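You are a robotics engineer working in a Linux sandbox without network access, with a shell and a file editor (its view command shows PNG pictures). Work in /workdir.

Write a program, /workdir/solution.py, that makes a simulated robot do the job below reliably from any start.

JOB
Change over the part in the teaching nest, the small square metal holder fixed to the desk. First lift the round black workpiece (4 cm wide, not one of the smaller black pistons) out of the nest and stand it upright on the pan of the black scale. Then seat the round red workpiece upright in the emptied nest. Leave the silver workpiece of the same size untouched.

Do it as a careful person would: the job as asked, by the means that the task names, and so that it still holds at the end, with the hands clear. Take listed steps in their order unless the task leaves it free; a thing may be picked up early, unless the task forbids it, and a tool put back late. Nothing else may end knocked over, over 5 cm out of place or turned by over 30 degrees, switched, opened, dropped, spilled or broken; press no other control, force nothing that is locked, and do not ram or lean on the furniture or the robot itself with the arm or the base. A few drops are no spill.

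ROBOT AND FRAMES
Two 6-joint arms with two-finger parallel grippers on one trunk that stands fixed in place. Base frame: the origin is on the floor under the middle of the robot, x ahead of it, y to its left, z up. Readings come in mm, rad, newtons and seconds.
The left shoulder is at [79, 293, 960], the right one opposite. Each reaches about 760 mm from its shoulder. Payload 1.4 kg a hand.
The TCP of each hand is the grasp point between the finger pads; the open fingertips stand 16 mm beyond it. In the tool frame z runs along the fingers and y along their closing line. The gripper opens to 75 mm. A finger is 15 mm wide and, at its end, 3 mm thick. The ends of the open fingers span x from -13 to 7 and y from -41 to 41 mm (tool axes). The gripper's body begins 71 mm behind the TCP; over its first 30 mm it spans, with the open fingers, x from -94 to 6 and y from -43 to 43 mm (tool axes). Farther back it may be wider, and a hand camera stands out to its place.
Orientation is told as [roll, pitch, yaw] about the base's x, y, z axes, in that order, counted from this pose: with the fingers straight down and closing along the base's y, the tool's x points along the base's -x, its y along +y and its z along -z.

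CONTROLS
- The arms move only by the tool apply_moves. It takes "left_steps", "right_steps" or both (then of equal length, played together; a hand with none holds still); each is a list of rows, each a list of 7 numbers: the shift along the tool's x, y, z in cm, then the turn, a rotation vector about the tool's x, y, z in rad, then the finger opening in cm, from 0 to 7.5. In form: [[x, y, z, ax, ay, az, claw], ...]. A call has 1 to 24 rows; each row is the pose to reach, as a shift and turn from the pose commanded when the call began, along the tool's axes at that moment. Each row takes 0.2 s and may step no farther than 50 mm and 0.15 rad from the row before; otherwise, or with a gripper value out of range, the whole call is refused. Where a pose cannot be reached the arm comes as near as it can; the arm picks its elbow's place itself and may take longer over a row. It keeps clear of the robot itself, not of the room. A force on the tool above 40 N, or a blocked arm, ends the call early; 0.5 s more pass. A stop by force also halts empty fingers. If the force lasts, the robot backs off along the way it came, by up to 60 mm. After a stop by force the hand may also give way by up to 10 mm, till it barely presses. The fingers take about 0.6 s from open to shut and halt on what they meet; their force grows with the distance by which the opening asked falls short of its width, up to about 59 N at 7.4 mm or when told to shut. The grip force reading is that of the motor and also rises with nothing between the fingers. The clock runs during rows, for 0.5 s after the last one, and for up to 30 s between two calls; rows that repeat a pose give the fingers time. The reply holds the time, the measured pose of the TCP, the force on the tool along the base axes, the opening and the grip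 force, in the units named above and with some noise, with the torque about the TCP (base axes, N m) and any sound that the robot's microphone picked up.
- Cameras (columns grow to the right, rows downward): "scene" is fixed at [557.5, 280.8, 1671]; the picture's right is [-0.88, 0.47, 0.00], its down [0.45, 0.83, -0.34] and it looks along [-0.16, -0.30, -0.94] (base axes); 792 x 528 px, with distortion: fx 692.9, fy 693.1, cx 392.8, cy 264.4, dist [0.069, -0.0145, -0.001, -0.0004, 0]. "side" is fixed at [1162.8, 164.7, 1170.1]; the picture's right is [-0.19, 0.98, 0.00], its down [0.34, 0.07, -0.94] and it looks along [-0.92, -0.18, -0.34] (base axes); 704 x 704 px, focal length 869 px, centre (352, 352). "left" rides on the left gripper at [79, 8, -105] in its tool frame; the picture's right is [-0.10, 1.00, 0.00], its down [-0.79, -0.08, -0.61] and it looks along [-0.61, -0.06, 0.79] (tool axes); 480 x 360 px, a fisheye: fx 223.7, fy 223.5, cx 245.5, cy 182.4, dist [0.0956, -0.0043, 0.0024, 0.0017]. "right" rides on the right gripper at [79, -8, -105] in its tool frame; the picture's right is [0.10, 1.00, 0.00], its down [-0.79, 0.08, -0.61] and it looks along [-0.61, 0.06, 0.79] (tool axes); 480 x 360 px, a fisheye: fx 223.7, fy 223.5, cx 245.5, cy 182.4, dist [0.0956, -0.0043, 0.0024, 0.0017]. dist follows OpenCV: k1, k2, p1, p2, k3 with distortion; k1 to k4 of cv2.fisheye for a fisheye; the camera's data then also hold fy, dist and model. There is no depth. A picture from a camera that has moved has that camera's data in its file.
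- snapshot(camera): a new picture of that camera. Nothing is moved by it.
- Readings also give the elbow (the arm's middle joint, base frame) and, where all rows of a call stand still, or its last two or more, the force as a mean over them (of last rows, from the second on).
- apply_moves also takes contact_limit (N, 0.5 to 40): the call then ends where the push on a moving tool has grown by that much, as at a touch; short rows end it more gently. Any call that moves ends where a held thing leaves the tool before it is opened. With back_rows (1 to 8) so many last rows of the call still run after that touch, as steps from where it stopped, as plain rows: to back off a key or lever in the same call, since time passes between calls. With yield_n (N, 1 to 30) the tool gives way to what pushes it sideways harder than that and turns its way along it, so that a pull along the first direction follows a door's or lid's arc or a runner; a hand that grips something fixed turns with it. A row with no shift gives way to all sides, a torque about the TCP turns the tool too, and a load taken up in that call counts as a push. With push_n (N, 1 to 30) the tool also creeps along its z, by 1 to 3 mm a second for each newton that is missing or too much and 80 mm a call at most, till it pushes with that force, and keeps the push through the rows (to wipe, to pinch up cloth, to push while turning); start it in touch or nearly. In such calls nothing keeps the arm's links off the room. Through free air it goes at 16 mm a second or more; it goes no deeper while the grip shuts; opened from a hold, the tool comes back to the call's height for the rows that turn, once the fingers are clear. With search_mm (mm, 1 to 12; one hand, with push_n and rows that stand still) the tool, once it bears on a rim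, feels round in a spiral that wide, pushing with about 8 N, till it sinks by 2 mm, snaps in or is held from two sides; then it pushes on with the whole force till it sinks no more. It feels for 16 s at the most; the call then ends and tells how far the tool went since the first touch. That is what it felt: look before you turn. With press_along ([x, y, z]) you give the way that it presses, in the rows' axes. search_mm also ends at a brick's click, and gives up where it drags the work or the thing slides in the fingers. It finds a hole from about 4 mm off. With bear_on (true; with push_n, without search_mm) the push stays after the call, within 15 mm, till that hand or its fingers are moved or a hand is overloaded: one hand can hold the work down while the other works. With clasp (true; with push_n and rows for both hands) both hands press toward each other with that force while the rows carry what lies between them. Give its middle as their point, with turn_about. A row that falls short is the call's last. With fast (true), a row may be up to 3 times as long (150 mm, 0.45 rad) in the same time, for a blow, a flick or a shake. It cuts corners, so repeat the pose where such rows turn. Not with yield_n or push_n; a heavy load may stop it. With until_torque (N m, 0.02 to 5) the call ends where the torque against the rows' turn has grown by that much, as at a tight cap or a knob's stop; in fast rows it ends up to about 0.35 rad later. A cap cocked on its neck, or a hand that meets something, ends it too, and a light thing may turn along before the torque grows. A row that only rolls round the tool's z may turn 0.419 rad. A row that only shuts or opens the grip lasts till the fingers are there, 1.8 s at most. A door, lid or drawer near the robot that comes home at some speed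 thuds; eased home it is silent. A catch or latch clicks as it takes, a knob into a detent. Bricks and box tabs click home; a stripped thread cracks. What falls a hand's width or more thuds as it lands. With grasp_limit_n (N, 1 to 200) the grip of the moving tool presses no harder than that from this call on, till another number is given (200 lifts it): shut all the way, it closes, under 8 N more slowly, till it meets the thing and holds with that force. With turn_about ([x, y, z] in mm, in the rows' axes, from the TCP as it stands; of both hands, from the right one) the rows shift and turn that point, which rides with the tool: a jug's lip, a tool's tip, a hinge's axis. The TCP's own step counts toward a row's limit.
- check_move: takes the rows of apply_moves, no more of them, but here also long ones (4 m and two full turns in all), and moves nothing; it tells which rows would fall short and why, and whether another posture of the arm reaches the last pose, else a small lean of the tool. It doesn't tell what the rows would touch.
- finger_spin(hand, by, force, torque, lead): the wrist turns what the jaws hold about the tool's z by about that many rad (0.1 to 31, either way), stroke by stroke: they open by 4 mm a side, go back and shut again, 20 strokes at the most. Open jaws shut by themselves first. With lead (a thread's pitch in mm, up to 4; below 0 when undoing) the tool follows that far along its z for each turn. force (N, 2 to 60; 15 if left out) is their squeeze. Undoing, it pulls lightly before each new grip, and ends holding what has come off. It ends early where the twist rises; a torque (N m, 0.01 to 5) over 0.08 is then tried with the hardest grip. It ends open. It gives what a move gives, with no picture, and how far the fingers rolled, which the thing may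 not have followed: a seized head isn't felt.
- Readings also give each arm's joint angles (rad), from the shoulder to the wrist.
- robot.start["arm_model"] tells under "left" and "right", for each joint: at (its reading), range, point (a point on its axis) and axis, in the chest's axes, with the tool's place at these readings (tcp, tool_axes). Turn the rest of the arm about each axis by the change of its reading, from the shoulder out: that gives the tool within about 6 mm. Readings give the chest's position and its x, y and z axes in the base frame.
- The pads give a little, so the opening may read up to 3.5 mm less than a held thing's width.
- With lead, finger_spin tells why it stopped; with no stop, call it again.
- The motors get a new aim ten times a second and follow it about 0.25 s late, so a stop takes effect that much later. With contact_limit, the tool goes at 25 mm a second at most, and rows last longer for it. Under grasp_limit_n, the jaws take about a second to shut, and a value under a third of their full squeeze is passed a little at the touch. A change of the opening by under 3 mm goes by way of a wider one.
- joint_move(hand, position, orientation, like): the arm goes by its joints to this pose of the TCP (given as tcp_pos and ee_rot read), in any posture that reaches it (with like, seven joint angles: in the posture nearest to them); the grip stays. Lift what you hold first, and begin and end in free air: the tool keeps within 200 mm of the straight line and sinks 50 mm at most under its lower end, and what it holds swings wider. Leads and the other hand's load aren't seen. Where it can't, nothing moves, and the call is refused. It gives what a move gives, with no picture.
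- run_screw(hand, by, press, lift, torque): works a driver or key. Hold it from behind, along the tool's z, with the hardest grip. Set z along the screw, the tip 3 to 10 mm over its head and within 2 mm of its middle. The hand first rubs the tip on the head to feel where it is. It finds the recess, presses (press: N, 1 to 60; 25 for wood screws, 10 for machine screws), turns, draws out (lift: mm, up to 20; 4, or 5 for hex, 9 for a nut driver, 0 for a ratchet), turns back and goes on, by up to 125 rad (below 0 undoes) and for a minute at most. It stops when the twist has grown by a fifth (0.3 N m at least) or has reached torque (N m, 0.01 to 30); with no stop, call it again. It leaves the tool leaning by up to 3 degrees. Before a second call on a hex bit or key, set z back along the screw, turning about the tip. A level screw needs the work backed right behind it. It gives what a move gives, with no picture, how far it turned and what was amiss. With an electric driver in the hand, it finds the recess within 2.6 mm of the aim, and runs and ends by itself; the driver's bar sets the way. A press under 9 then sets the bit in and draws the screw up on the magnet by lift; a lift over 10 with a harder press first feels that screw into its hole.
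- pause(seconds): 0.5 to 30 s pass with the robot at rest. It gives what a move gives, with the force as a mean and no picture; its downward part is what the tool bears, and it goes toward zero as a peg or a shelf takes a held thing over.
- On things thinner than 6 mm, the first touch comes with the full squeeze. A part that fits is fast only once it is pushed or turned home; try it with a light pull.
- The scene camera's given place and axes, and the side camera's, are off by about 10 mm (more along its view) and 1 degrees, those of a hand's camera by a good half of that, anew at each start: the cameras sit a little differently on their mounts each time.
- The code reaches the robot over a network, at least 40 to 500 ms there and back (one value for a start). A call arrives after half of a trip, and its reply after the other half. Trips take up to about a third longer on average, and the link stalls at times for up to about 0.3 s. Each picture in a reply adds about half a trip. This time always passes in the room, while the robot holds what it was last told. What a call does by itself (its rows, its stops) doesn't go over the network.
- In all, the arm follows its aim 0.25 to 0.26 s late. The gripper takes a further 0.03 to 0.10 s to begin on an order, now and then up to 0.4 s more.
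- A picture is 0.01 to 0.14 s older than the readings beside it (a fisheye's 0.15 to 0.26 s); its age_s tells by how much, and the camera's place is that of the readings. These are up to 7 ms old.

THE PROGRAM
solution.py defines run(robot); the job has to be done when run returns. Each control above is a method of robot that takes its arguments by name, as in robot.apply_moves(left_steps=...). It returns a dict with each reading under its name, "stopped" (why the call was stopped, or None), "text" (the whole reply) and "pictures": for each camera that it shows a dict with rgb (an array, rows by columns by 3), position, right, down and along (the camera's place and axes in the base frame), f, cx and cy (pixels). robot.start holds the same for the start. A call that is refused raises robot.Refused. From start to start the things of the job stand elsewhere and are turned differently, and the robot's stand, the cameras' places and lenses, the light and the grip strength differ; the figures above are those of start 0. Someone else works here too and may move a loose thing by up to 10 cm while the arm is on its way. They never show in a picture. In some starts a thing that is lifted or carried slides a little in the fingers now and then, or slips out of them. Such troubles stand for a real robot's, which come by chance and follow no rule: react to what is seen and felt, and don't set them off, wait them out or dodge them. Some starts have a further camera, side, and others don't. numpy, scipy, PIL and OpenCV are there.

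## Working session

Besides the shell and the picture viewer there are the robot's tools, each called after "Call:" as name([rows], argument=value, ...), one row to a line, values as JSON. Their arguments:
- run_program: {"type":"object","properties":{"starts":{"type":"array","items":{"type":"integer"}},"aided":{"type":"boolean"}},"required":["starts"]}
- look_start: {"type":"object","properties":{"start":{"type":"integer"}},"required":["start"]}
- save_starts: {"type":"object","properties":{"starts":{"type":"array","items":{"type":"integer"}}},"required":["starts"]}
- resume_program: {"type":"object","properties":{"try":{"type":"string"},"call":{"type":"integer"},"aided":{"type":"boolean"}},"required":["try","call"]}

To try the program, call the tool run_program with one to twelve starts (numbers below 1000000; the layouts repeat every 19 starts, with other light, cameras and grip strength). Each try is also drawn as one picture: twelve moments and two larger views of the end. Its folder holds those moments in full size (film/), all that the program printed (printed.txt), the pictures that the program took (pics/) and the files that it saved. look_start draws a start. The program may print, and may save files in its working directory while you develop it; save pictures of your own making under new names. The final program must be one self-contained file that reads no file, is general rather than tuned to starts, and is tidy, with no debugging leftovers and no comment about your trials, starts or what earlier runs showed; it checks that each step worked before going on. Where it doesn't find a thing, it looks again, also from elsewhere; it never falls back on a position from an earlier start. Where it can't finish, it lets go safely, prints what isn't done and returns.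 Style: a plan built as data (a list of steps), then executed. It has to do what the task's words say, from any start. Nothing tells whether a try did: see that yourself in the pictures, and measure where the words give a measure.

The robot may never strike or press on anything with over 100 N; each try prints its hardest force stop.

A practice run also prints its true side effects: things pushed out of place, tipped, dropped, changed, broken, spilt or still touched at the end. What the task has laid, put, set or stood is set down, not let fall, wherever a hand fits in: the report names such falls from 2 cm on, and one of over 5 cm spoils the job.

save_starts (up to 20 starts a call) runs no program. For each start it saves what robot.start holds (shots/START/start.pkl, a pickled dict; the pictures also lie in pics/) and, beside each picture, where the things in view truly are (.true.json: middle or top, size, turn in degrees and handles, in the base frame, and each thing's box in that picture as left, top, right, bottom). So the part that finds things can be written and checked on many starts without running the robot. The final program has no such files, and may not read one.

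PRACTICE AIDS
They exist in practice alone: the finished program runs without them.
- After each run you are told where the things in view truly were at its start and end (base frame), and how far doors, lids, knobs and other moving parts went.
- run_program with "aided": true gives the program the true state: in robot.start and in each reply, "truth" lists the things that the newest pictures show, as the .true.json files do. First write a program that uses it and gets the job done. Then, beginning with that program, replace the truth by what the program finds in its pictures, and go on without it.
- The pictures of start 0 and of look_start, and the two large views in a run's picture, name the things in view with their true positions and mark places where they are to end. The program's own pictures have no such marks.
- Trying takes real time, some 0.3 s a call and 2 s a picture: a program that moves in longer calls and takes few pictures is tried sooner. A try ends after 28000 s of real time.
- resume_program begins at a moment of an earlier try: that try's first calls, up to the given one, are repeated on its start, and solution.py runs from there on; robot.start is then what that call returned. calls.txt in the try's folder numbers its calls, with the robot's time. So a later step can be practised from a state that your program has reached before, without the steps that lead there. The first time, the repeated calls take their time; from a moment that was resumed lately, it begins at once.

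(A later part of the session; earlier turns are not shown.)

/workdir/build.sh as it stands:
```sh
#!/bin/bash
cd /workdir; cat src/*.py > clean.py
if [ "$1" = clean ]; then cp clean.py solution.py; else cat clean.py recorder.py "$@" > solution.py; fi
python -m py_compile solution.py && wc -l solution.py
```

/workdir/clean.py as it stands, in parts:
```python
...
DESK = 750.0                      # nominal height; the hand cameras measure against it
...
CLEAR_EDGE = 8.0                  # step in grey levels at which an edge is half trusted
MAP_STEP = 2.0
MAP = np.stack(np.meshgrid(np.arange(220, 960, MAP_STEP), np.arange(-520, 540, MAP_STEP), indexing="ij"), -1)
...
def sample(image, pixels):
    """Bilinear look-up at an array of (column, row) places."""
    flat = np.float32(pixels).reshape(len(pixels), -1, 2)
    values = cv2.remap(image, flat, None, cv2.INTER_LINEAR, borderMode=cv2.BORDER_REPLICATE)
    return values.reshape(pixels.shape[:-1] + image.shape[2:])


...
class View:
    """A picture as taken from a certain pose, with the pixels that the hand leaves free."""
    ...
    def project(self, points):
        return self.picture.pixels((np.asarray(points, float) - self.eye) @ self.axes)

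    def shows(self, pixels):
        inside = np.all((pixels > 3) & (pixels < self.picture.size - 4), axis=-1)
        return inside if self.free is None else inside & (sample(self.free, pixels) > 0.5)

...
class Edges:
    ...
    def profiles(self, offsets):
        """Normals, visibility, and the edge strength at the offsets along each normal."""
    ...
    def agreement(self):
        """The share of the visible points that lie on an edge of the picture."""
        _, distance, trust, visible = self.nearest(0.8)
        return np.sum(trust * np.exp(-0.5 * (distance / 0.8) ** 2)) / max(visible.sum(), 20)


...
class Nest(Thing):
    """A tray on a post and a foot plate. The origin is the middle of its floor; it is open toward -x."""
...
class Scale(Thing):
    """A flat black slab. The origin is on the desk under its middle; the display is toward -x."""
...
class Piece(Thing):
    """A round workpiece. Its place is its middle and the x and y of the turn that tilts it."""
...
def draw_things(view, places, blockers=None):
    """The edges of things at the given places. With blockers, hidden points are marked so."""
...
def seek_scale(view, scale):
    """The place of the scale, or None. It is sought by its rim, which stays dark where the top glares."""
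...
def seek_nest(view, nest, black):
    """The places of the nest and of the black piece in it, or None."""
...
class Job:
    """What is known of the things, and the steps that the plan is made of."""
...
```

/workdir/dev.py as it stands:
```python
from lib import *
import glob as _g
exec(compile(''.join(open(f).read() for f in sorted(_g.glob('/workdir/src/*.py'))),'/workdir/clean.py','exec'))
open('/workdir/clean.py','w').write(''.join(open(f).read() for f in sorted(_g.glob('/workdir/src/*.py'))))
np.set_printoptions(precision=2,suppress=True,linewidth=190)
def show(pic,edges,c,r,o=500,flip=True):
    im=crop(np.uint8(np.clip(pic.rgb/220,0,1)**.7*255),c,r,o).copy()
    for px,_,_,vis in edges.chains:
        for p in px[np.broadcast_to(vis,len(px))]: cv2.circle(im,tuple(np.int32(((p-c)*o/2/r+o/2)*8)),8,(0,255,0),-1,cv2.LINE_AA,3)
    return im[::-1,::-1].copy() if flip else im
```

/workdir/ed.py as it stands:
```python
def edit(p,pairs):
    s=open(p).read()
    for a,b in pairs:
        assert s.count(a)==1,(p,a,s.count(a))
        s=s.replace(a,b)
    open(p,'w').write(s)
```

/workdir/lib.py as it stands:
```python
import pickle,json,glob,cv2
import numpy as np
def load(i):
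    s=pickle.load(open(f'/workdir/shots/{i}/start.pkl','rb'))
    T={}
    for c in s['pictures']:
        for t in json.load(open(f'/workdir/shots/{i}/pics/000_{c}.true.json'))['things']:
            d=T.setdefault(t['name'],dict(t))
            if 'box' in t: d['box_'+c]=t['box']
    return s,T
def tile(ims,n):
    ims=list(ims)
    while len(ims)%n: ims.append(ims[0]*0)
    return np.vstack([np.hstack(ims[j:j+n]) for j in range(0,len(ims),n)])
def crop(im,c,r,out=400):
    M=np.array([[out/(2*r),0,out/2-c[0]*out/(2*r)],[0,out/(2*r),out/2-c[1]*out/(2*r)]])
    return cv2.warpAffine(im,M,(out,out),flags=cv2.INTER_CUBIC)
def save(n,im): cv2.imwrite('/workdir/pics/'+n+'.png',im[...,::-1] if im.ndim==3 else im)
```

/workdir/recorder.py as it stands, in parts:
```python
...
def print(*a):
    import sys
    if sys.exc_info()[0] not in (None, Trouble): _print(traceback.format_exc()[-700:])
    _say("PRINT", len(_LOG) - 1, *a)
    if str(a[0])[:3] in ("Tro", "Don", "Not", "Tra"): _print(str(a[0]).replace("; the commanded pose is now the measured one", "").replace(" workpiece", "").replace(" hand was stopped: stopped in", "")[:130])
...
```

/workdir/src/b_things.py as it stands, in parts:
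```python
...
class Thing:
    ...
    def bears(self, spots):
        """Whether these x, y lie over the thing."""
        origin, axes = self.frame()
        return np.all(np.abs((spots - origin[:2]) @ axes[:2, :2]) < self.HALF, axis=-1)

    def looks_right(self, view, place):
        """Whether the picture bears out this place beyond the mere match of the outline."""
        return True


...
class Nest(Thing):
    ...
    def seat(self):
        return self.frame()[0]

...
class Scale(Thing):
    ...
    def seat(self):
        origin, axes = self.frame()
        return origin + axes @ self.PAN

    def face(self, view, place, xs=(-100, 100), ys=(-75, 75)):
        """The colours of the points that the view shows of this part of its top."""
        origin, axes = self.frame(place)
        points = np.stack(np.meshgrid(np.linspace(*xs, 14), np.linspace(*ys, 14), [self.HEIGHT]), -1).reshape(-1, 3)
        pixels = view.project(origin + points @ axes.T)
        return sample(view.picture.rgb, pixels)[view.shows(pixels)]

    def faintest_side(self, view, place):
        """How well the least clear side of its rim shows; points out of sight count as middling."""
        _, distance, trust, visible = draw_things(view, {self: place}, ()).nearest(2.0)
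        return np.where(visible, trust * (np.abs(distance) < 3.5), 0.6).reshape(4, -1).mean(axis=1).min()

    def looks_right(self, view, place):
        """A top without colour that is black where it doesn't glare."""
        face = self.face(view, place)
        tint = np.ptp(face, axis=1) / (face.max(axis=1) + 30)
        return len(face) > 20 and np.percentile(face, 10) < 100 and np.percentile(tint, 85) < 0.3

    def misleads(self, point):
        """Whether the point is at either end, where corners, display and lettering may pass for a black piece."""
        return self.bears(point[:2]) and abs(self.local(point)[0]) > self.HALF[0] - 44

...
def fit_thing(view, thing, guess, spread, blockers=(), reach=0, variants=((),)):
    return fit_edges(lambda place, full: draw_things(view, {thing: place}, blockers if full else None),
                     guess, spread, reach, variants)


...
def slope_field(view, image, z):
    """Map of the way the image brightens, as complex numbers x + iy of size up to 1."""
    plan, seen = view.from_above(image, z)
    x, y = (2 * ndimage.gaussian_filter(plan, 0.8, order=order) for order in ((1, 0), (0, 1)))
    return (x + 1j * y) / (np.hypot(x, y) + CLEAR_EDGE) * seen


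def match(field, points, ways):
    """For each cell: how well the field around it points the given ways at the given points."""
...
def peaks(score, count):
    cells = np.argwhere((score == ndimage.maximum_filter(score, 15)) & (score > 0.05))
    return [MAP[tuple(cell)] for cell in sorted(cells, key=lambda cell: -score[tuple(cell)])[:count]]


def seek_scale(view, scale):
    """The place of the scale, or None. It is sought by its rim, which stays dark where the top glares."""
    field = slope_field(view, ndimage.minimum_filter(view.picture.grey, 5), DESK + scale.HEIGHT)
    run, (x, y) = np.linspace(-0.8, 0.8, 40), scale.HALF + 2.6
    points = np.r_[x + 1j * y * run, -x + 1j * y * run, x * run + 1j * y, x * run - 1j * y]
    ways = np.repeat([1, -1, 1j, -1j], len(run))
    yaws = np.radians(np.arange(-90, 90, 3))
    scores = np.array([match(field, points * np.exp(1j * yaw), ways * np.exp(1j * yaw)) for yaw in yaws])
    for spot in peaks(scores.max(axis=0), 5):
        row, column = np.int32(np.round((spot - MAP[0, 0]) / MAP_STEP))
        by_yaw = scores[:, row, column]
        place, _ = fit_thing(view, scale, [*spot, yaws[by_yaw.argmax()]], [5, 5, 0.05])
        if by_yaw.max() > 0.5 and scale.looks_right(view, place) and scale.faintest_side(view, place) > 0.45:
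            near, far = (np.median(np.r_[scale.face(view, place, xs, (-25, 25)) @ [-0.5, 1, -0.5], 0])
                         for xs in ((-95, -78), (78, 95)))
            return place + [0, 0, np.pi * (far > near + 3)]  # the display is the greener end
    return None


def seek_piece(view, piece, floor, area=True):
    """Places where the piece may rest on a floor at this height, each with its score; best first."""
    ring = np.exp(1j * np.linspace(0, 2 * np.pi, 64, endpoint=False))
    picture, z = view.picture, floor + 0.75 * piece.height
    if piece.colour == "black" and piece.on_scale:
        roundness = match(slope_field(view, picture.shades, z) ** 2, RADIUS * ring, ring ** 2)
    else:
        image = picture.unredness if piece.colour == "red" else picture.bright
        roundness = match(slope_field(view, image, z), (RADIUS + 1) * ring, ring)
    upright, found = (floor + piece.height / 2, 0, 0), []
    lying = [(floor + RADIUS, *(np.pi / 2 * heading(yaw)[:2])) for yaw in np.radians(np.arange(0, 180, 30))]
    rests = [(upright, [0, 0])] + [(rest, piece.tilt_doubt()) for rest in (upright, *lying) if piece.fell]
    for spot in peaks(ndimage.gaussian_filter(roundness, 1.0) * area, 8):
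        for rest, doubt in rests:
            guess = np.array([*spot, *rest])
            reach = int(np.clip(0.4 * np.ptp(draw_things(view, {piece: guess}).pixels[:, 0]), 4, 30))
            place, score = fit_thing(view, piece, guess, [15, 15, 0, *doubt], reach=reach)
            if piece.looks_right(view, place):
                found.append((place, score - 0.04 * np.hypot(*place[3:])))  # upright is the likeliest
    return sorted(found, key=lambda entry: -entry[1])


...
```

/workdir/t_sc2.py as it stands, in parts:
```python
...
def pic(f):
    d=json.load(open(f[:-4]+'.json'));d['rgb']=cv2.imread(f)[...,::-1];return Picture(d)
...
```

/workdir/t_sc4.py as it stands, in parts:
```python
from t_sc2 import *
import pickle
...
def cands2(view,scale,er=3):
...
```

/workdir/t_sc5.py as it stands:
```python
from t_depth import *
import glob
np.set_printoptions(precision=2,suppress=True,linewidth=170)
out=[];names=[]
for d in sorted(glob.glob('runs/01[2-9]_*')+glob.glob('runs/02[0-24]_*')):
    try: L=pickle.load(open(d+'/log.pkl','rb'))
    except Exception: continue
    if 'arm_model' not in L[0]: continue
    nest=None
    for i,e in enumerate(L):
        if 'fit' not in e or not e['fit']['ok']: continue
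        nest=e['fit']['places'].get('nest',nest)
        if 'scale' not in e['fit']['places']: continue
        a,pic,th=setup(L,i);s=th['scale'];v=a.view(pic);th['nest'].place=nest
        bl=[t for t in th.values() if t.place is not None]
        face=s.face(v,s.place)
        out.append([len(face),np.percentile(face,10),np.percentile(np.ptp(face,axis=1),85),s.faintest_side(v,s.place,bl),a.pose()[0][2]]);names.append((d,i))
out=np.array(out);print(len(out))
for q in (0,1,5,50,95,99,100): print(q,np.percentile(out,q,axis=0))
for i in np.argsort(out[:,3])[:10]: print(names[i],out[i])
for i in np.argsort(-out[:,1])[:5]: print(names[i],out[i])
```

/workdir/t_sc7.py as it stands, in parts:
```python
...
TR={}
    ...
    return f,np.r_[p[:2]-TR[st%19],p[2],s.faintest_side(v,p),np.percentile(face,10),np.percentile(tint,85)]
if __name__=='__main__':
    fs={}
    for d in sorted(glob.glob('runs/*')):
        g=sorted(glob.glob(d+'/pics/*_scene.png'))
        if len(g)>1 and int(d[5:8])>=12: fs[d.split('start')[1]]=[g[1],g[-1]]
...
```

```bash
cd /workdir && sed -i 's/^from t_sc2 import \*/from t_sc2 import *\ndef patch(view, image, origin, axes, xs, ys, z):\n    points = np.stack(np.meshgrid(np.linspace(*xs, 12), np.linspace(*ys, 12), [z]), -1).reshape(-1, 3)\n    return sample(image, view.project(origin + points @ axes.T))/' t_sc4.py && cat > t_v.py <<'EOF'
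from t_sc4 import *
from dev import show,save,tile
ims=[]
for f in ['runs/013_start0/pics/006_scene.png','runs/014_start12/pics/006_scene.png','runs/025_start507/pics/006_scene.png','runs/014_start13/pics/006_scene.png','runs/016_start103/pics/006_scene.png','runs/023_start385/pics/018_left.png']:
    v=View(pic(f));s=Scale();c=cands2(v,s,5);print(f);print(c[:3])
    ims.append(show(v.picture,draw_things(v,{s:c[0,:3]},[]),v.project([*c[0,:2],768]),130,400,False))
save('a',tile(ims,3))
EOF
python t_v.py
```

```text
runs/013_start0/pics/006_scene.png
[[ 534.63 -106.22   -0.      0.6     0.69    0.03    1.     32.3    10.62    5.05]
 [ 504.32  -81.57   -1.58    0.46    0.49    0.06    1.     32.26   -0.41    5.32]
 [ 641.13 -311.69   -0.01    0.45    0.42    0.04    1.    104.     -0.41   17.73]]
runs/014_start12/pics/006_scene.png
[[ 570.31 -105.31    0.02    0.87    0.82    0.44    1.     31.91   10.86    3.71]
 [ 704.8  -300.54    0.02    0.49    0.66    0.05    0.99  116.36    2.62   15.95]
 [ 548.93  -81.48   -1.55    0.43    0.48    0.07    1.     31.85   -0.97    4.07]]
runs/025_start507/pics/006_scene.png
[[ 641.89 -152.41    0.01    0.67    0.73    0.07    1.     32.39    9.26    7.18]
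 [ 785.34  -33.69    0.01    0.46    0.62    0.46    1.     34.9   -16.39  106.25]
 [ 468.71  197.04   -1.56    0.45    0.5     0.04    1.    188.41    0.46    3.89]]
runs/014_start13/pics/006_scene.png
[[ 616.21 -145.52   -0.      0.89    0.83    0.48    1.     32.86   11.      4.2 ]
 [ 747.11 -344.02   -0.      0.51    0.67    0.09    1.    125.66    2.05   15.21]
 [ 751.02  -21.69   -0.06    0.49    0.57    0.49    1.     41.73  -18.55   98.61]]
runs/016_start103/pics/006_scene.png
[[ 534.17 -157.95    0.02    0.86    0.85    0.53    1.     33.77   11.17    2.27]
 [ 667.47 -354.59    0.02    0.5     0.63    0.07    1.    126.17    2.43   11.33]
 [ 665.49  -29.59   -0.04    0.49    0.6     0.49    1.     40.93  -17.41  100.7 ]]
runs/023_start385/pics/018_left.png
[[ 593.69 -122.84    1.46    0.46    0.35    0.04    1.     32.85    0.64    5.73]
 [ 614.88 -134.52   -0.06    0.41    0.24    0.04    1.     31.99    1.98    3.29]
 [ 589.88 -157.47    1.52    0.4     0.24    0.06    1.     32.68   -0.8     4.21]]
```

View /workdir/pics/a.png

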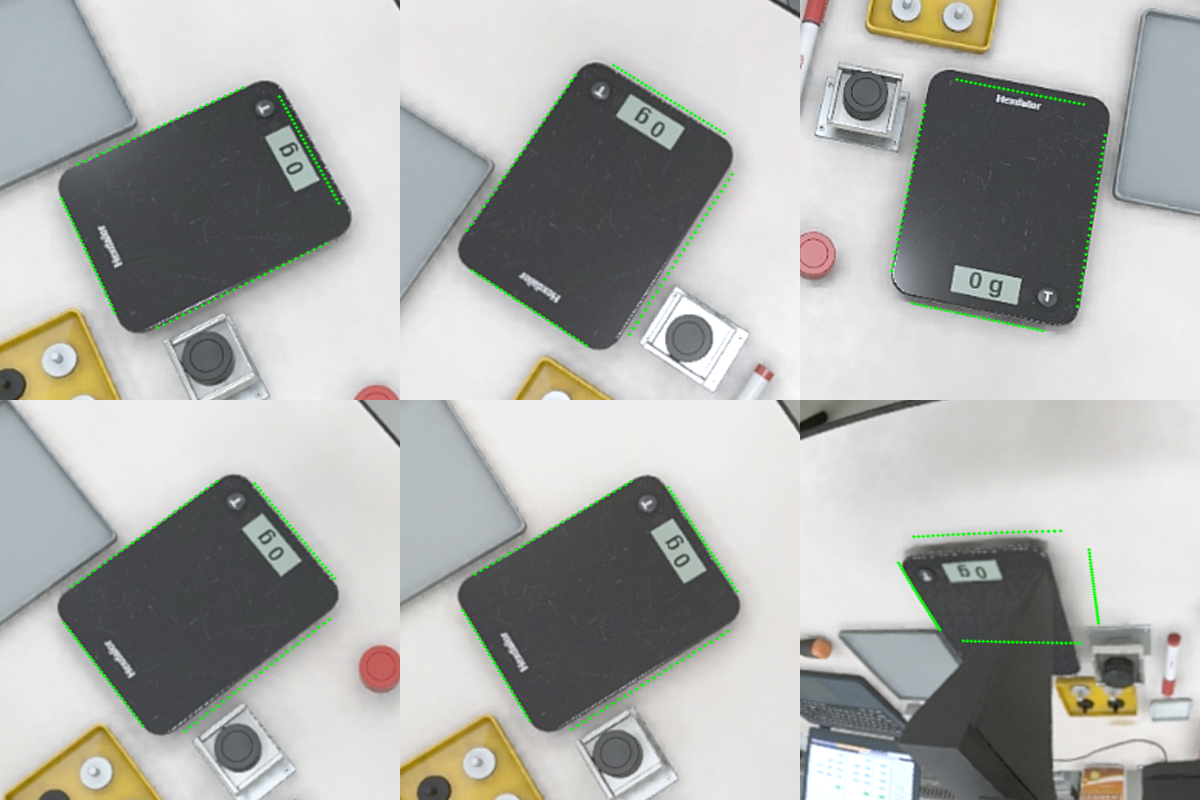

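```bash
cd /workdir && python - <<'EOF'
from ed import edit
s=open('src/b_things.py').read()
a=s.index('    def faintest_side(');b=s.index('    def looks_right(self, view, place):\n        """A top')
s=s[:a]+'''    def faintest_side(self, view, place):
        """How well its least clear side shows near this place; points out of sight count as middling."""
        span = np.arange(-10.0, 10.1, 0.5)[:, None]
        _, visible, strength = draw_things(view, {self: place}, ()).profiles(lambda normal: span * normal[:, None])
        return np.where(visible, strength.max(axis=1) > 2 * CLEAR_EDGE, 0.7).reshape(4, -1).mean(axis=1).min()

'''+s[b:]
s=s.replace('if by_yaw.max() > 0.5 and scale.looks_right(view, place) and scale.faintest_side(view, place) > 0.45:','if by_yaw.max() > 0.35 and scale.looks_right(view, place) and scale.faintest_side(view, place) > 0.65:')
open('src/b_things.py','w').write(s)
EOF
./build.sh clean; sed -i 's/r\[3\]<.6/r[3]<.85/' t_sc7.py; python t_sc7.py
cat > t_sc8.py <<'EOF'
# false positives: every candidate but the true one
from t_sc7 import *
def others(f):
    view=View(pic(f));scale=Scale();st=int(f.split('/')[1].split('start')[-1])
    field = slope_field(view, ndimage.minimum_filter(view.picture.grey, 5), DESK + scale.HEIGHT)
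    run, (x, y) = np.linspace(-0.8, 0.8, 40), scale.HALF + 2.6
    points = np.r_[x + 1j * y * run, -x + 1j * y * run, x * run + 1j * y, x * run - 1j * y]
    ways = np.repeat([1, -1, 1j, -1j], len(run))
    yaws = np.radians(np.arange(-90, 90, 3));out=[]
    scores = np.array([match(field, points * np.exp(1j * yaw), ways * np.exp(1j * yaw)) for yaw in yaws])
    for k,spot in enumerate(peaks(scores.max(axis=0), 6)):
        row, column = np.int32(np.round((spot - MAP[0, 0]) / MAP_STEP));by_yaw = scores[:, row, column]
        place, _ = fit_thing(view, scale, [*spot, yaws[by_yaw.argmax()]], [5, 5, 0.05])
        if k and scale.looks_right(view,place): out.append((scale.faintest_side(view,place),by_yaw.max(),f,np.r_[place[:2]-TR[st%19],place[2]]))
    return out
if __name__=='__main__':
    fs={}
    for d in sorted(glob.glob('runs/*')):
        g=sorted(glob.glob(d+'/pics/*_scene.png'))
        if len(g)>1 and int(d[5:8])>=12: fs[d.split('start')[1]]=g[1]
    with Pool(2) as p: R=sum(p.map(others,list(fs.values())),[])
    print(len(fs),len(R))
    for r in sorted(R,key=lambda r:-r[0])[:8]: print(r)
EOF
python t_sc8.py
```

```text
1233 solution.py
196 none: ['626', '656', '023_start385']
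0 [ -29.58 -171.96   -0.03    0.68   27.51    0.02]
5 [-23.38 -17.35  -0.02   0.97  29.05   0.04]
50 [-0.43  0.47 -0.    1.   32.74  0.07]
95 [19.06 21.44  0.01  1.   44.43  0.09]
100 [109.5   30.2    0.03   1.    85.1    0.09]
runs/016_start114/pics/006_scene.png [ 0.75 16.19 -0.01  0.75 38.75  0.09]
runs/016_start114/pics/155_scene.png [ 0.76 16.1  -0.01  0.79 38.18  0.08]
shots/601/pics/000_scene.png [ 109.5  -171.96    0.01    0.84   85.1     0.08]
shots/619/pics/000_scene.png [-4.38 -9.85 -0.01  0.68 42.12  0.09]
shots/630/pics/000_scene.png [32.03  2.93  0.01  1.   28.83  0.06]
shots/639/pics/000_scene.png [-5.65 -8.81 -0.01  0.75 33.08  0.08]
67 165
(np.float64(1.0), np.float32(0.4679576), 'runs/025_start500/pics/006_scene.png', array([ 13.7 , -12.23,  -0.01]))
(np.float64(0.7607142857142856), np.float32(0.53651637), 'runs/021_start1/pics/006_scene.png', array([ 238.99, -406.75,   -0.03]))
(np.float64(0.39285714285714285), np.float32(0.4553759), 'runs/023_start385/pics/006_scene.png', array([-7.54, -1.01,  0.07]))
(np.float64(0.35714285714285715), np.float32(0.40219682), 'runs/016_start102/pics/006_scene.png', array([31.29, 48.7 , -1.58]))
(np.float64(0.32142857142857145), np.float32(0.43355688), 'runs/013_start10/pics/006_scene.png', array([32.18, 39.07, -1.57]))
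(np.float64(0.32142857142857145), np.float32(0.40376073), 'runs/014_start12/pics/006_scene.png', array([14.17, 24.6 , -1.55]))
(np.float64(0.32142857142857145), np.float32(0.42552796), 'runs/016_start107/pics/006_scene.png', array([24.45, 21.8 , -1.58]))
(np.float64(0.32142857142857145), np.float32(0.39589483), 'runs/023_start382/pics/006_scene.png', array([26.03, 34.55, -1.57]))
```

```bash
cd /workdir && python - <<'EOF'
s=open('src/b_things.py').read()
a=s.index('        if by_yaw.max() > 0.35 and scale.looks_right');b=s.index('def seek_piece(')
s=s[:a]+'''        if by_yaw.max() < 0.35 or scale.faintest_side(view, place) < 0.55 or not scale.looks_right(view, place):
            continue
        ends = [np.vstack([scale.face(view, place, xs, (-25, 25)), [0, 0, 0]]) for xs in ((-95, -75), (75, 95))]
        if max(np.percentile(end, 75) for end in ends) > 90:  # the display is light, and green unless it glares
            near, far = (np.percentile(end @ [-0.5, 1, -0.5], 75) for end in ends)
            return place + [0, 0, np.pi * (far > near + 3)]
    return None


'''+s[b:]
s=s.replace('np.percentile(face, 10) < 100','np.percentile(face, 5) < 85')
open('src/b_things.py','w').write(s)
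EOF
./build.sh clean; python t_sc7.py; head -20 exp1.py exp2.py exp3.py | cut -c1-170
```

```text
1235 solution.py
196 none: ['626', '656', '023_start385']
0 [ -29.58 -171.96   -0.03    0.68   27.51    0.02]
5 [-23.38 -17.35  -0.02   0.97  29.05   0.04]
50 [-0.43  0.47 -0.    1.   32.74  0.07]
95 [19.06 21.44  0.01  1.   44.43  0.09]
100 [109.5   30.2    0.03   1.    85.1    0.09]
runs/016_start114/pics/006_scene.png [ 0.75 16.19 -0.01  0.75 38.75  0.09]
runs/016_start114/pics/155_scene.png [ 0.76 16.1  -0.01  0.79 38.18  0.08]
shots/601/pics/000_scene.png [ 109.5  -171.96    0.01    0.84   85.1     0.08]
shots/619/pics/000_scene.png [-4.38 -9.85 -0.01  0.68 42.12  0.09]
shots/630/pics/000_scene.png [32.03  2.93  0.01  1.   28.83  0.06]
shots/639/pics/000_scene.png [-5.65 -8.81 -0.01  0.75 33.08  0.08]
==> exp1.py <==

def _run(robot):
    job = Job(robot); job.survey(); job.use(job.arms[0]); arm = job.arm; arm.opening = 62.
    grip = job.black.place[:3]; y2 = arm.bearing(grip); sp = {job.black: [0] * 5, job.nest: [4, 4, 0]}
    for short, above, doubt, reach in TOWARD_PIECE:
        arm.glide(grip - short * heading(y2) + above * UP, leaning(y2, .7)); job.look(sp, doubt, reach)
    for op, yy, lean, back, h in ((20., y2, .45, 0, 24), (20., y2, .7, 0, 24), (20., y2, .95, 0, 24), (54., 0., .75, 0, 12), (45., 0., .75, 0, 10), (56., -.35, .75, 0, 12
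        arm.opening = op; axes = leaning(yy, lean); p = job.nest.seat() - back * heading(yy)
        arm.glide(p + 45 * UP, axes); job.look(sp, (5, .02), 10)
        arm.steer(p + 30 * UP, axes, [.8, .8, 2]); job.look(sp, (5, .02), 10)
        arm.steer(p + (h + 6) * UP, axes, [.8, .8, 2])
        b = arm.touch_down(p + h * UP, axes); ok = job.look(sp, *CLOSE_UP)
        print(op, np.degrees(yaw_and_lean(arm.pose()[1])), "roll", round(np.degrees(arm.pose()[1][2, 1]), 1), b, ok, job.nest.local(arm.pose()[0]))
    arm.rise_to(850)

==> exp2.py <==

# experiment: let go of the load at a chosen point of the carry
_run0 = _run
def _run(robot):
    T = {t["name"]: t for t in robot.start["truth"]}
    key = int(round(T["silver workpiece"]["centre"][0]))
    what = CASES.get(key); _print("case", key, what)
    put0 = Job.put; done = []
    def put(s, piece, goal):
        if what and piece.colour == what[0] and not done and not piece.delivered:
            done.append(1); arm = s.arm
            if piece.colour == "red":
                tip, axes = s.landing(s.nest, 0, 42); arm.glide(tip - 62 * heading(arm.bearing(tip)), axes, 12.0)
                s.look({s.nest: [0, 0, 0]}, FIRST_SIGHT)
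            tip, axes = s.landing(s.nest, 0, 35); tip = tip + [what[1], what[2], 0]
            arm.glide(tip, axes, 12.0); arm.steer(tip, axes, 2.5)
            arm.opening = 50; arm.send([arm.command] * 2); arm.opening = 24; arm.send([arm.command] * 4)
            r = robot.snapshot(camera=arm.side)
            _print("dropped", [(t["centre"], t.get("size")) for t in r["truth"] if t["name"] == piece.name], "nest", T["teaching nest on the desk"]["top"])
            raise Trouble("test drop")

==> exp3.py <==

# experiment: the fixed camera shows nothing
_run0 = _run
def _run(robot):
    T = {t["name"]: t for t in robot.start["truth"]}
    key = int(round(T["silver workpiece"]["centre"][0]))
    blind = {516: range(99), 561: range(99), 473: [1], 523: [0], 444: [2, 3], 478: [1]}.get(key, range(99)); _print("case", key, blind)
    v0 = Job.views; n = []
    def views(s):
        k = len(n); n.append(1)
        for i, v in enumerate(v0(s)):
            if i < 2 and k in blind: continue
            _say("PRINT", len(_LOG) - 1, "view", k, i)
            yield v
    Job.views = views
    _run0(robot)
```

```bash
cd /workdir && cat > t_sc9.py <<'EOF'
# nest, black and red on start pictures (arms may hide them) and first/last parked pictures
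from t_sc7 import *
NE={k:v+[55,140] for k,v in TR.items()}
class Rb: pass
def job_for(f):
    j=Job.__new__(Job);j.nest,j.scale=Nest(),Scale();j.black,j.red=Piece('black',22.5),Piece('red',25.);j.failed_grips=[]
    v=View(pic(f));j.views=lambda:[v];return j,v
def start(i):
    s,T=load(i);j,v=job_for(f'shots/{i}/pics/000_scene.png')
    c=seek_nest(v,j.nest,j.black);d=seek_piece(v,j.red,DESK)
    tn=T.get('black workpiece');tr=T.get('red workpiece')
    seen=lambda t:bool(t and 'box_scene' in t)
    return (i,'nest',seen(tn),c and np.r_[c[1][:2]-NE[i%19],c[0][2]],'red',seen(tr),(np.r_[d[0][0][:2]-(tr['centre'][:2] if tr else 0),d[0][1]] if d else None))
if __name__=='__main__':
    with Pool(2) as p: R=p.map(start,range(600,660))
    for r in R:
        bad=r[3] is None or np.abs(r[3][:2]).max()>33 or abs(r[3][2])>.12 or r[6] is None or np.abs(r[6][:2]).max()>33 or r[6][2]<.7
        if bad: print(*r)
EOF
python t_sc9.py
```

```text
604 nest True [ -5.76 -20.38   0.02] red True [  7.08 -18.13   0.68]
626 nest True [ 9.07 33.31  0.01] red True [ 6.25 34.37  0.91]
```

```bash
cd /workdir && python - <<'EOF'
import cv2,numpy as np
cv2.imwrite('pics/a.png',np.hstack([cv2.resize(cv2.imread(f'shots/{i}/pics/000_scene.png'),(420,280),interpolation=cv2.INTER_AREA) for i in (601,626,656)]))
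EOF
./build.sh exp3.py
```

```text
1296 solution.py
```

View /workdir/pics/a.png

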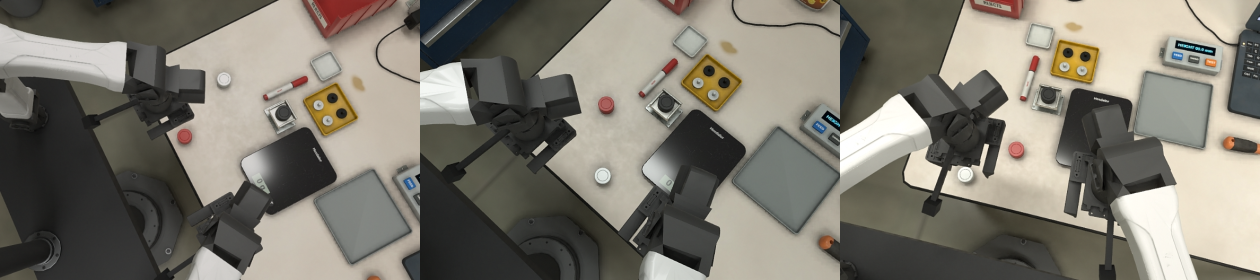

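```bash
cd /workdir && python - <<'EOF'
from ed import edit
edit('src/b_things.py',[('''        if max(np.percentile(end, 75) for end in ends) > 90:  # the display is light, and green unless it glares
''','''        # The display at one end is lighter than the top, and green unless it glares.
        if max(np.percentile(end, 75) for end in ends) > max(90, 1.8 * np.percentile(scale.face(view, place), 5)):
''')])
EOF
./build.sh clean; python t_sc7.py; ./build.sh exp3.py
```

```text
1236 solution.py
196 none: ['626', '656', '023_start385']
0 [ -29.58 -171.96   -0.03    0.68   27.51    0.02]
5 [-23.38 -17.35  -0.02   0.97  29.05   0.04]
50 [-0.43  0.47 -0.    1.   32.74  0.07]
95 [19.06 21.44  0.01  1.   44.43  0.09]
100 [109.5   30.2    0.03   1.    85.1    0.09]
runs/016_start114/pics/006_scene.png [ 0.75 16.19 -0.01  0.75 38.75  0.09]
runs/016_start114/pics/155_scene.png [ 0.76 16.1  -0.01  0.79 38.18  0.08]
shots/601/pics/000_scene.png [ 109.5  -171.96    0.01    0.84   85.1     0.08]
shots/619/pics/000_scene.png [-4.38 -9.85 -0.01  0.68 42.12  0.09]
shots/630/pics/000_scene.png [32.03  2.93  0.01  1.   28.83  0.06]
shots/639/pics/000_scene.png [-5.65 -8.81 -0.01  0.75 33.08  0.08]
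1297 solution.py
```

Call:
run_program(starts=[385,507,504], aided=true)

```text
start 385: the program ran to its end; ended at 270 s after 182 calls; force stops 0; side effects: none; picture: runs/029_start385/film.png
truly, at the start (base frame, mm): black workpiece middle [685.0, 35.0, 799.0], turned -90.0 degrees; parts scale pan top [648.0, -105.0, 768.0], turned -90.0 degrees; red workpiece middle [635.0, 161.0, 762.0], turned 71.0 degrees; teaching nest on the desk top [685.0, 35.0, 788.0], turned -90.0 degrees; silver workpiece middle [548.0, 223.0, 762.0], turned 135.0 degrees; parts scale tare button middle [544.0, -160.0, 769.0], slid to -0.0 (shut 0.0, open 2.0); parts scale middle [630.0, -105.0, 759.0], turned -90.0 degrees
truly, at the end (base frame, mm): black workpiece middle [655.0, -103.0, 779.0], turned -98.0 degrees; parts scale pan top [648.0, -105.0, 768.0], turned -90.0 degrees; red workpiece middle [685.0, 35.0, 800.0], turned 68.0 degrees; teaching nest on the desk top [685.0, 35.0, 788.0], turned -90.0 degrees; silver workpiece middle [548.0, 223.0, 762.0], turned 135.0 degrees; parts scale tare button middle [544.0, -160.0, 769.0], slid to -0.0 (shut 0.0, open 2.0)
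truly, parts that move: parts scale tare button slides from 0 (shut) to 2 (open) mm: -0 at the start, -0 to -0 on the way, -0 at the end; feed key slides from 0 (shut) to 2 (open) mm: -0 at the start, -0 to -0 on the way, -0 at the end; swing key slides from 0 (shut) to 2 (open) mm: -0 at the start, -0 to -0 on the way, -0 at the end
case 548 range(0, 99)
Trouble in 'pick up the red': the red isn't where it was
Done.

start 507: the program ran to its end; ended at 254 s after 149 calls; force stops 0; side effects: none; picture: runs/029_start507/film.png
truly, at the start (base frame, mm): black workpiece middle [685.0, -15.0, 799.0], turned -90.0 degrees; parts scale pan top [648.0, -155.0, 768.0], turned -90.0 degrees; red workpiece middle [539.0, 2.0, 762.0], turned 76.0 degrees; teaching nest on the desk top [685.0, -15.0, 788.0], turned -90.0 degrees; silver workpiece middle [515.0, 260.0, 762.0], turned 158.0 degrees; parts scale tare button middle [544.0, -210.0, 769.0], slid to -0.0 (shut 0.0, open 2.0); parts scale middle [630.0, -155.0, 759.0], turned -90.0 degrees
truly, at the end (base frame, mm): black workpiece middle [650.0, -155.0, 779.0], turned -99.0 degrees; parts scale pan top [648.0, -155.0, 768.0], turned -90.0 degrees; red workpiece middle [683.0, -14.0, 800.0], turned 66.0 degrees; teaching nest on the desk top [685.0, -15.0, 788.0], turned -90.0 degrees; silver workpiece middle [515.0, 260.0, 762.0], turned 158.0 degrees; parts scale tare button middle [544.0, -210.0, 769.0], slid to -0.0 (shut 0.0, open 2.0)
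truly, parts that move: parts scale tare button slides from 0 (shut) to 2 (open) mm: -0 at the start, -0 to -0 on the way, -0 at the end; feed key slides from 0 (shut) to 2 (open) mm: -0 at the start, -0 to -0 on the way, -0 at the end; swing key slides from 0 (shut) to 2 (open) mm: -0 at the start, -0 to -0 on the way, -0 at the end
case 515 range(0, 99)
Done.

start 504: the program ran to its end; ended at 221 s after 165 calls; force stops 0; side effects: none; picture: runs/029_start504/film.png
truly, at the start (base frame, mm): black workpiece middle [585.0, -15.0, 799.0], turned -90.0 degrees; parts scale pan top [548.0, -155.0, 768.0], turned -90.0 degrees; red workpiece middle [431.0, 33.0, 762.0], turned -165.0 degrees; teaching nest on the desk top [585.0, -15.0, 788.0], turned -90.0 degrees; silver workpiece middle [337.0, 140.0, 762.0], turned -89.0 degrees; parts scale tare button middle [444.0, -210.0, 769.0], slid to -0.0 (shut 0.0, open 2.0); parts scale middle [530.0, -155.0, 759.0], turned -90.0 degrees; marker pen middle [640.0, 50.0, 759.0], turned -2.0 degrees; silver piston middle [697.0, -85.0, 764.0], turned -90.0 degrees
truly, at the end (base frame, mm): black workpiece middle [550.0, -154.0, 779.0], turned -98.0 degrees; parts scale pan top [548.0, -155.0, 768.0], turned -90.0 degrees; red workpiece middle [584.0, -13.0, 800.0], turned 179.0 degrees; teaching nest on the desk top [585.0, -15.0, 788.0], turned -90.0 degrees; silver workpiece middle [337.0, 140.0, 762.0], turned -89.0 degrees; parts scale tare button middle [444.0, -210.0, 769.0], slid to -0.0 (shut 0.0, open 2.0); parts scale middle [530.0, -155.0, 759.0], turned -90.0 degrees
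truly, parts that move: parts scale tare button slides from 0 (shut) to 2 (open) mm: -0 at the start, -0 to -0 on the way, -0 at the end; feed key slides from 0 (shut) to 2 (open) mm: -0 at the start, -0 to -0 on the way, -0 at the end; swing key slides from 0 (shut) to 2 (open) mm: -0 at the start, -0 to -0 on the way, -0 at the end; test key slides from 0 (shut) to 2 (open) mm: -0 at the start, -0 to -0 on the way, -0 at the end; laptop space key slides from 0 (shut) to 1 (open) mm: -0 at the start, -0 to -0 on the way, -0 at the end
case 337 range(0, 99)
Done.
```

```bash
cd /workdir && grep -h "view" runs/029_*/log.txt | tr '\n' ';' ; echo; cat > t_v.py <<'EOF'
from t_sc7 import *
for f in ['shots/601/pics/000_scene.png','runs/023_start385/pics/006_scene.png','runs/023_start381/pics/006_scene.png','runs/016_start114/pics/006_scene.png']:
    v=View(pic(f));s=Scale();p=seek_scale(v,s);face=s.face(v,p)
    g=face.mean(1).reshape(14,14) if len(face)==196 else None
    print(f,p,np.percentile(face,[5,10,15,20,30,50]),[np.percentile(s.face(v,p,xs,(-25,25)),75) for xs in ((-95,-75),(75,95))],s.faintest_side(v,p))
v=View(pic('shots/601/pics/000_scene.png'));p,sc=fit_thing(v,s,[*TR[601%19],0],[15,15,.05],reach=20);print(p,sc,s.faintest_side(v,p))
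EOF
python t_v.py
```

```text
PRINT 15 view 0 2;PRINT 80 view 1 2;PRINT 85 view 1 3;PRINT 90 view 1 4;PRINT 112 view 2 2;PRINT 168 view 3 2;PRINT 173 view 3 3;PRINT 180 view 4 2;PRINT 15 view 0 2;PRINT 32 view 0 3;PRINT 37 view 0 4;PRINT 40 view 0 5;PRINT 98 view 1 2;PRINT 156 view 2 2;PRINT 163 view 3 2;PRINT 15 view 0 2;PRINT 79 view 1 2;PRINT 135 view 2 2;PRINT 140 view 2 3;PRINT 147 view 3 2;
shots/601/pics/000_scene.png [ 689.5  -276.96    0.01] [ 79.38  85.1  112.8  121.59 126.54 132.92] [np.float32(134.98816), np.float32(151.86023)] 0.8357142857142856
runs/023_start385/pics/006_scene.png [ 621.09 -129.85   -0.01] [ 59.6   65.86  69.49  74.63  93.04 153.49] [np.float32(181.37254), np.float32(87.50557)] 1.0
runs/023_start381/pics/006_scene.png [579.34 -51.4   -0.01] [ 44.35  50.54  56.06  66.38  78.66 125.2 ] [np.float32(163.16525), np.float32(133.83984)] 1.0
runs/016_start114/pics/006_scene.png [530.75 -88.81  -0.01] [ 35.35  38.75  41.25  44.43  54.69 124.48] [np.float32(148.15807), np.float32(198.62769)] 0.75
[559.61 -91.48  -0.  ] 0.604275566567036 0.35714285714285715
```

```bash
cd /workdir && python - <<'EOF'
from ed import edit
edit('src/b_things.py',[('''        # The display at one end is lighter than the top, and green unless it glares.
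        if max(np.percentile(end, 75) for end in ends) > max(90, 1.8 * np.percentile(scale.face(view, place), 5)):
''','''        if max(np.percentile(end, 75) for end in ends) > 90:  # the display is light, and green unless it glares
'''),('np.percentile(face, 5) < 85','np.percentile(face, 15) < 95')])
edit('t_sc5.py',[("np.percentile(face,10),np.percentile(np.ptp(face,axis=1),85),s.faintest_side(v,s.place,bl)","np.percentile(face,15),np.percentile(np.ptp(face,axis=1)/(face.max(1)+30),85),s.looks_right(v,s.place)"),("[:10]","[:2]")])
EOF
./build.sh clean; python t_sc5.py; python t_sc7.py; awk 'length>120' solution.py; sed -n '/^def seek_scale/,/^def seek_piece/p' solution.py
```

```text
1235 solution.py
385
0 [106.    16.62   0.03   1.   774.94]
1 [113.68  24.27   0.03   1.   777.64]
5 [125.    26.61   0.04   1.   779.31]
50 [146.    31.71   0.06   1.   803.55]
95 [180.    40.03   0.09   1.   836.15]
99 [189.16  50.29   0.13   1.   839.94]
100 [196.    86.07   0.14   1.   921.26]
('runs/012_start2', 32) [182.    40.57   0.04   1.   831.99]
('runs/012_start2', 35) [165.    36.92   0.04   1.   817.6 ]
('runs/016_start100', 60) [147.    86.07   0.14   1.   776.88]
('runs/016_start110', 63) [153.    71.96   0.13   1.   784.75]
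('runs/016_start110', 53) [157.    59.93   0.13   1.   790.34]
('runs/016_start100', 53) [157.    52.4    0.13   1.   781.44]
('runs/016_start110', 44) [182.    49.89   0.13   1.   802.83]
196 none: ['601', '626', '656', '023_start385']
0 [-29.58 -24.85  -0.03   0.68  27.51   0.02]
5 [-23.45 -17.28  -0.02   1.    29.04   0.04]
50 [-0.54  0.48 -0.    1.   32.73  0.07]
95 [18.98 21.44  0.01  1.   42.9   0.09]
100 [32.03 30.2   0.03  1.   66.18  0.09]
runs/016_start114/pics/006_scene.png [ 0.75 16.19 -0.01  0.75 38.75  0.09]
runs/016_start114/pics/155_scene.png [ 0.76 16.1  -0.01  0.79 38.18  0.08]
shots/619/pics/000_scene.png [-4.38 -9.85 -0.01  0.68 42.12  0.09]
shots/630/pics/000_scene.png [32.03  2.93  0.01  1.   28.83  0.06]
shots/639/pics/000_scene.png [-5.65 -8.81 -0.01  0.75 33.08  0.08]
def seek_scale(view, scale):
    """The place of the scale, or None. It is sought by its rim, which stays dark where the top glares."""
    field = slope_field(view, ndimage.minimum_filter(view.picture.grey, 5), DESK + scale.HEIGHT)
    run, (x, y) = np.linspace(-0.8, 0.8, 40), scale.HALF + 2.6
    points = np.r_[x + 1j * y * run, -x + 1j * y * run, x * run + 1j * y, x * run - 1j * y]
    ways = np.repeat([1, -1, 1j, -1j], len(run))
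    yaws = np.radians(np.arange(-90, 90, 3))
    scores = np.array([match(field, points * np.exp(1j * yaw), ways * np.exp(1j * yaw)) for yaw in yaws])
    for spot in peaks(scores.max(axis=0), 5):
        row, column = np.int32(np.round((spot - MAP[0, 0]) / MAP_STEP))
        by_yaw = scores[:, row, column]
        place, _ = fit_thing(view, scale, [*spot, yaws[by_yaw.argmax()]], [5, 5, 0.05])
        if by_yaw.max() < 0.35 or scale.faintest_side(view, place) < 0.55 or not scale.looks_right(view, place):
            continue
        ends = [np.vstack([scale.face(view, place, xs, (-25, 25)), [0, 0, 0]]) for xs in ((-95, -75), (75, 95))]
        if max(np.percentile(end, 75) for end in ends) > 90:  # the display is light, and green unless it glares
            near, far = (np.percentile(end @ [-0.5, 1, -0.5], 75) for end in ends)
            return place + [0, 0, np.pi * (far > near + 3)]
    return None


def seek_piece(view, piece, floor, area=True):
```

```bash
cd /workdir && python - <<'EOF'
from ed import edit
edit('src/b_things.py',[('''        """A top without colour that is black where it doesn't glare."""
        face = self.face(view, place)
        tint = np.ptp(face, axis=1) / (face.max(axis=1) + 30)
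        return len(face) > 20 and np.percentile(face, 15) < 95 and np.percentile(tint, 85) < 0.3
''','''        """A top without colour, whether it glares or not."""
        face = self.face(view, place)
        return len(face) > 20 and np.percentile(np.ptp(face, axis=1) / (face.max(axis=1) + 30), 85) < 0.3
'''),
('''        if max(np.percentile(end, 75) for end in ends) > 90:  # the display is light, and green unless it glares
''','''        # Some of the top is black. The display at one end is light, and green unless it glares.
        if np.percentile(scale.face(view, place), 15) < 95 < max(np.percentile(end, 75) for end in ends):
''')])
EOF
./build.sh clean
cat > t_m2.py <<'EOF'
from t_sc9 import *
def feats(view,piece,place):
    picture, middle = view.picture, view.project(place[:3])
    rim = draw_things(view, {piece: place}).pixels - middle
    inner, outer = middle + np.vstack([0.3 * rim, 0.7 * rim]), middle + 1.35 * rim
    unred, bright = (sample(image, inner[view.shows(inner)]) for image in (picture.unredness, picture.bright))
    if piece.colour=='red': return [np.percentile(unred,72),np.median(sample(picture.unredness,outer))]
    return [np.percentile(bright,80),np.median(unred)]
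def first(f):
    j,v=job_for(f);c=seek_nest(v,j.nest,j.black);d=seek_piece(v,j.red,DESK);bs=seek_piece(v,j.black,j.nest.base)
    if not c or not d: return f,None
    j.black.place=c[1];ns=draw_things(v,{j.nest:c[0]},[j.black]).agreement()
    mine=[s for p,s in bs if np.hypot(*(p[:2]-c[1][:2]))<15][0];alt=[0]
    for p,s in bs[:3]:
        if np.hypot(*(p[:2]-c[1][:2]))>15:
            j.black.place=p;alt.append(s+fit_thing(v,j.nest,[*p[:2],0],[6,6,.5],[j.black],6,[((2,y),) for y in np.radians(np.arange(-40,41,10))])[1])
    return f,[mine,ns,mine+ns-max(alt),*feats(v,j.black,c[1]),d[0][1],*feats(v,j.red,d[0][0])]
def last(f):
    j,v=job_for(f);s=j.scale;s.place=seek_scale(v,s);j.black.on_scale=True
    bs=seek_piece(v,j.black,768,s.bears(MAP));good=[(p,x) for p,x in bs if np.hypot(*(p[:2]-s.seat()[:2]))<25]
    if not good: return f,None
    j.black.on_scale=False
    desk=[x for p,x in seek_piece(v,j.black,DESK,~s.bears(MAP)) if not s.bears(p[:2])]
    return f,[good[0][1],max([0]+[x-.2*s.misleads(p[:3]) for p,x in bs if np.hypot(*(p[:2]-s.seat()[:2]))>25]),max([0]+desk),*feats(v,j.black,good[0][0])]
def rep(R,names):
    print('none',[f.split('/')[1] for f,r in R if r is None]);R=[x for x in R if x[1]];B=np.array([r for f,r in R])
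    for k,n in enumerate(names): print(n,np.percentile(B[:,k],[0,3,50,97,100]),R[B[:,k].argmin()][0].split('/')[1],R[B[:,k].argmax()][0].split('/')[1])
if __name__=='__main__':
    fs={}
    for d in sorted(glob.glob('runs/*')):
        g=sorted(glob.glob(d+'/pics/*_scene.png'))
        if len(g)>1 and int(d[5:8])>=12: fs[d.split('start')[1]]=[g[1],g[-1]]
    with Pool(2) as p:
        rep(p.map(first,[x[0] for x in fs.values()]+glob.glob('shots/[16]??/pics/000_scene.png')),'round(.45) nest(.3) lead bright(125) unred(-15) red(.62) redness(-22) outer(-22)'.split())
        rep(p.map(last,[x[1] for x in fs.values()]),'score(.49) other desk(.62) bright unred'.split())
EOF
time python t_m2.py
```

```text
1235 solution.py
none ['024_start395']
round(.45) [0.67 0.71 0.88 0.98 0.99] 013_start0 020_start14
nest(.3) [0.53 0.62 0.73 0.83 0.91] 643 624
lead [0.47 0.59 0.91 1.18 1.25] 013_start5 605
bright(125) [ 44.4   50.81  79.7  104.57 116.65] 100 113
unred(-15) [-2.41  0.    0.    0.    0.  ] 016_start113 019_start2
red(.62) [0.68 0.78 0.94 0.97 0.98] 604 657
redness(-22) [-101.69 -100.66  -86.63  -58.6   -54.86] 600 645
outer(-22) [-6.24 -3.27 -0.66  0.    0.  ] 023_start381 013_start0
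none []
score(.49) [0.61 0.66 0.81 0.98 0.98] 019_start8 022_start200
other [0.15 0.17 0.24 0.37 0.49] 022_start208 022_start200
desk(.62) [0.   0.   0.21 0.49 0.5 ] 013_start7 023_start383
bright [41.96 45.49 57.83 90.57 95.05] 016_start100 023_start381
unred [-1.55  0.    0.    0.    0.  ] 016_start113 019_start2
real	2m34.442s
user	4m46.259s
sys	0m6.011s
```

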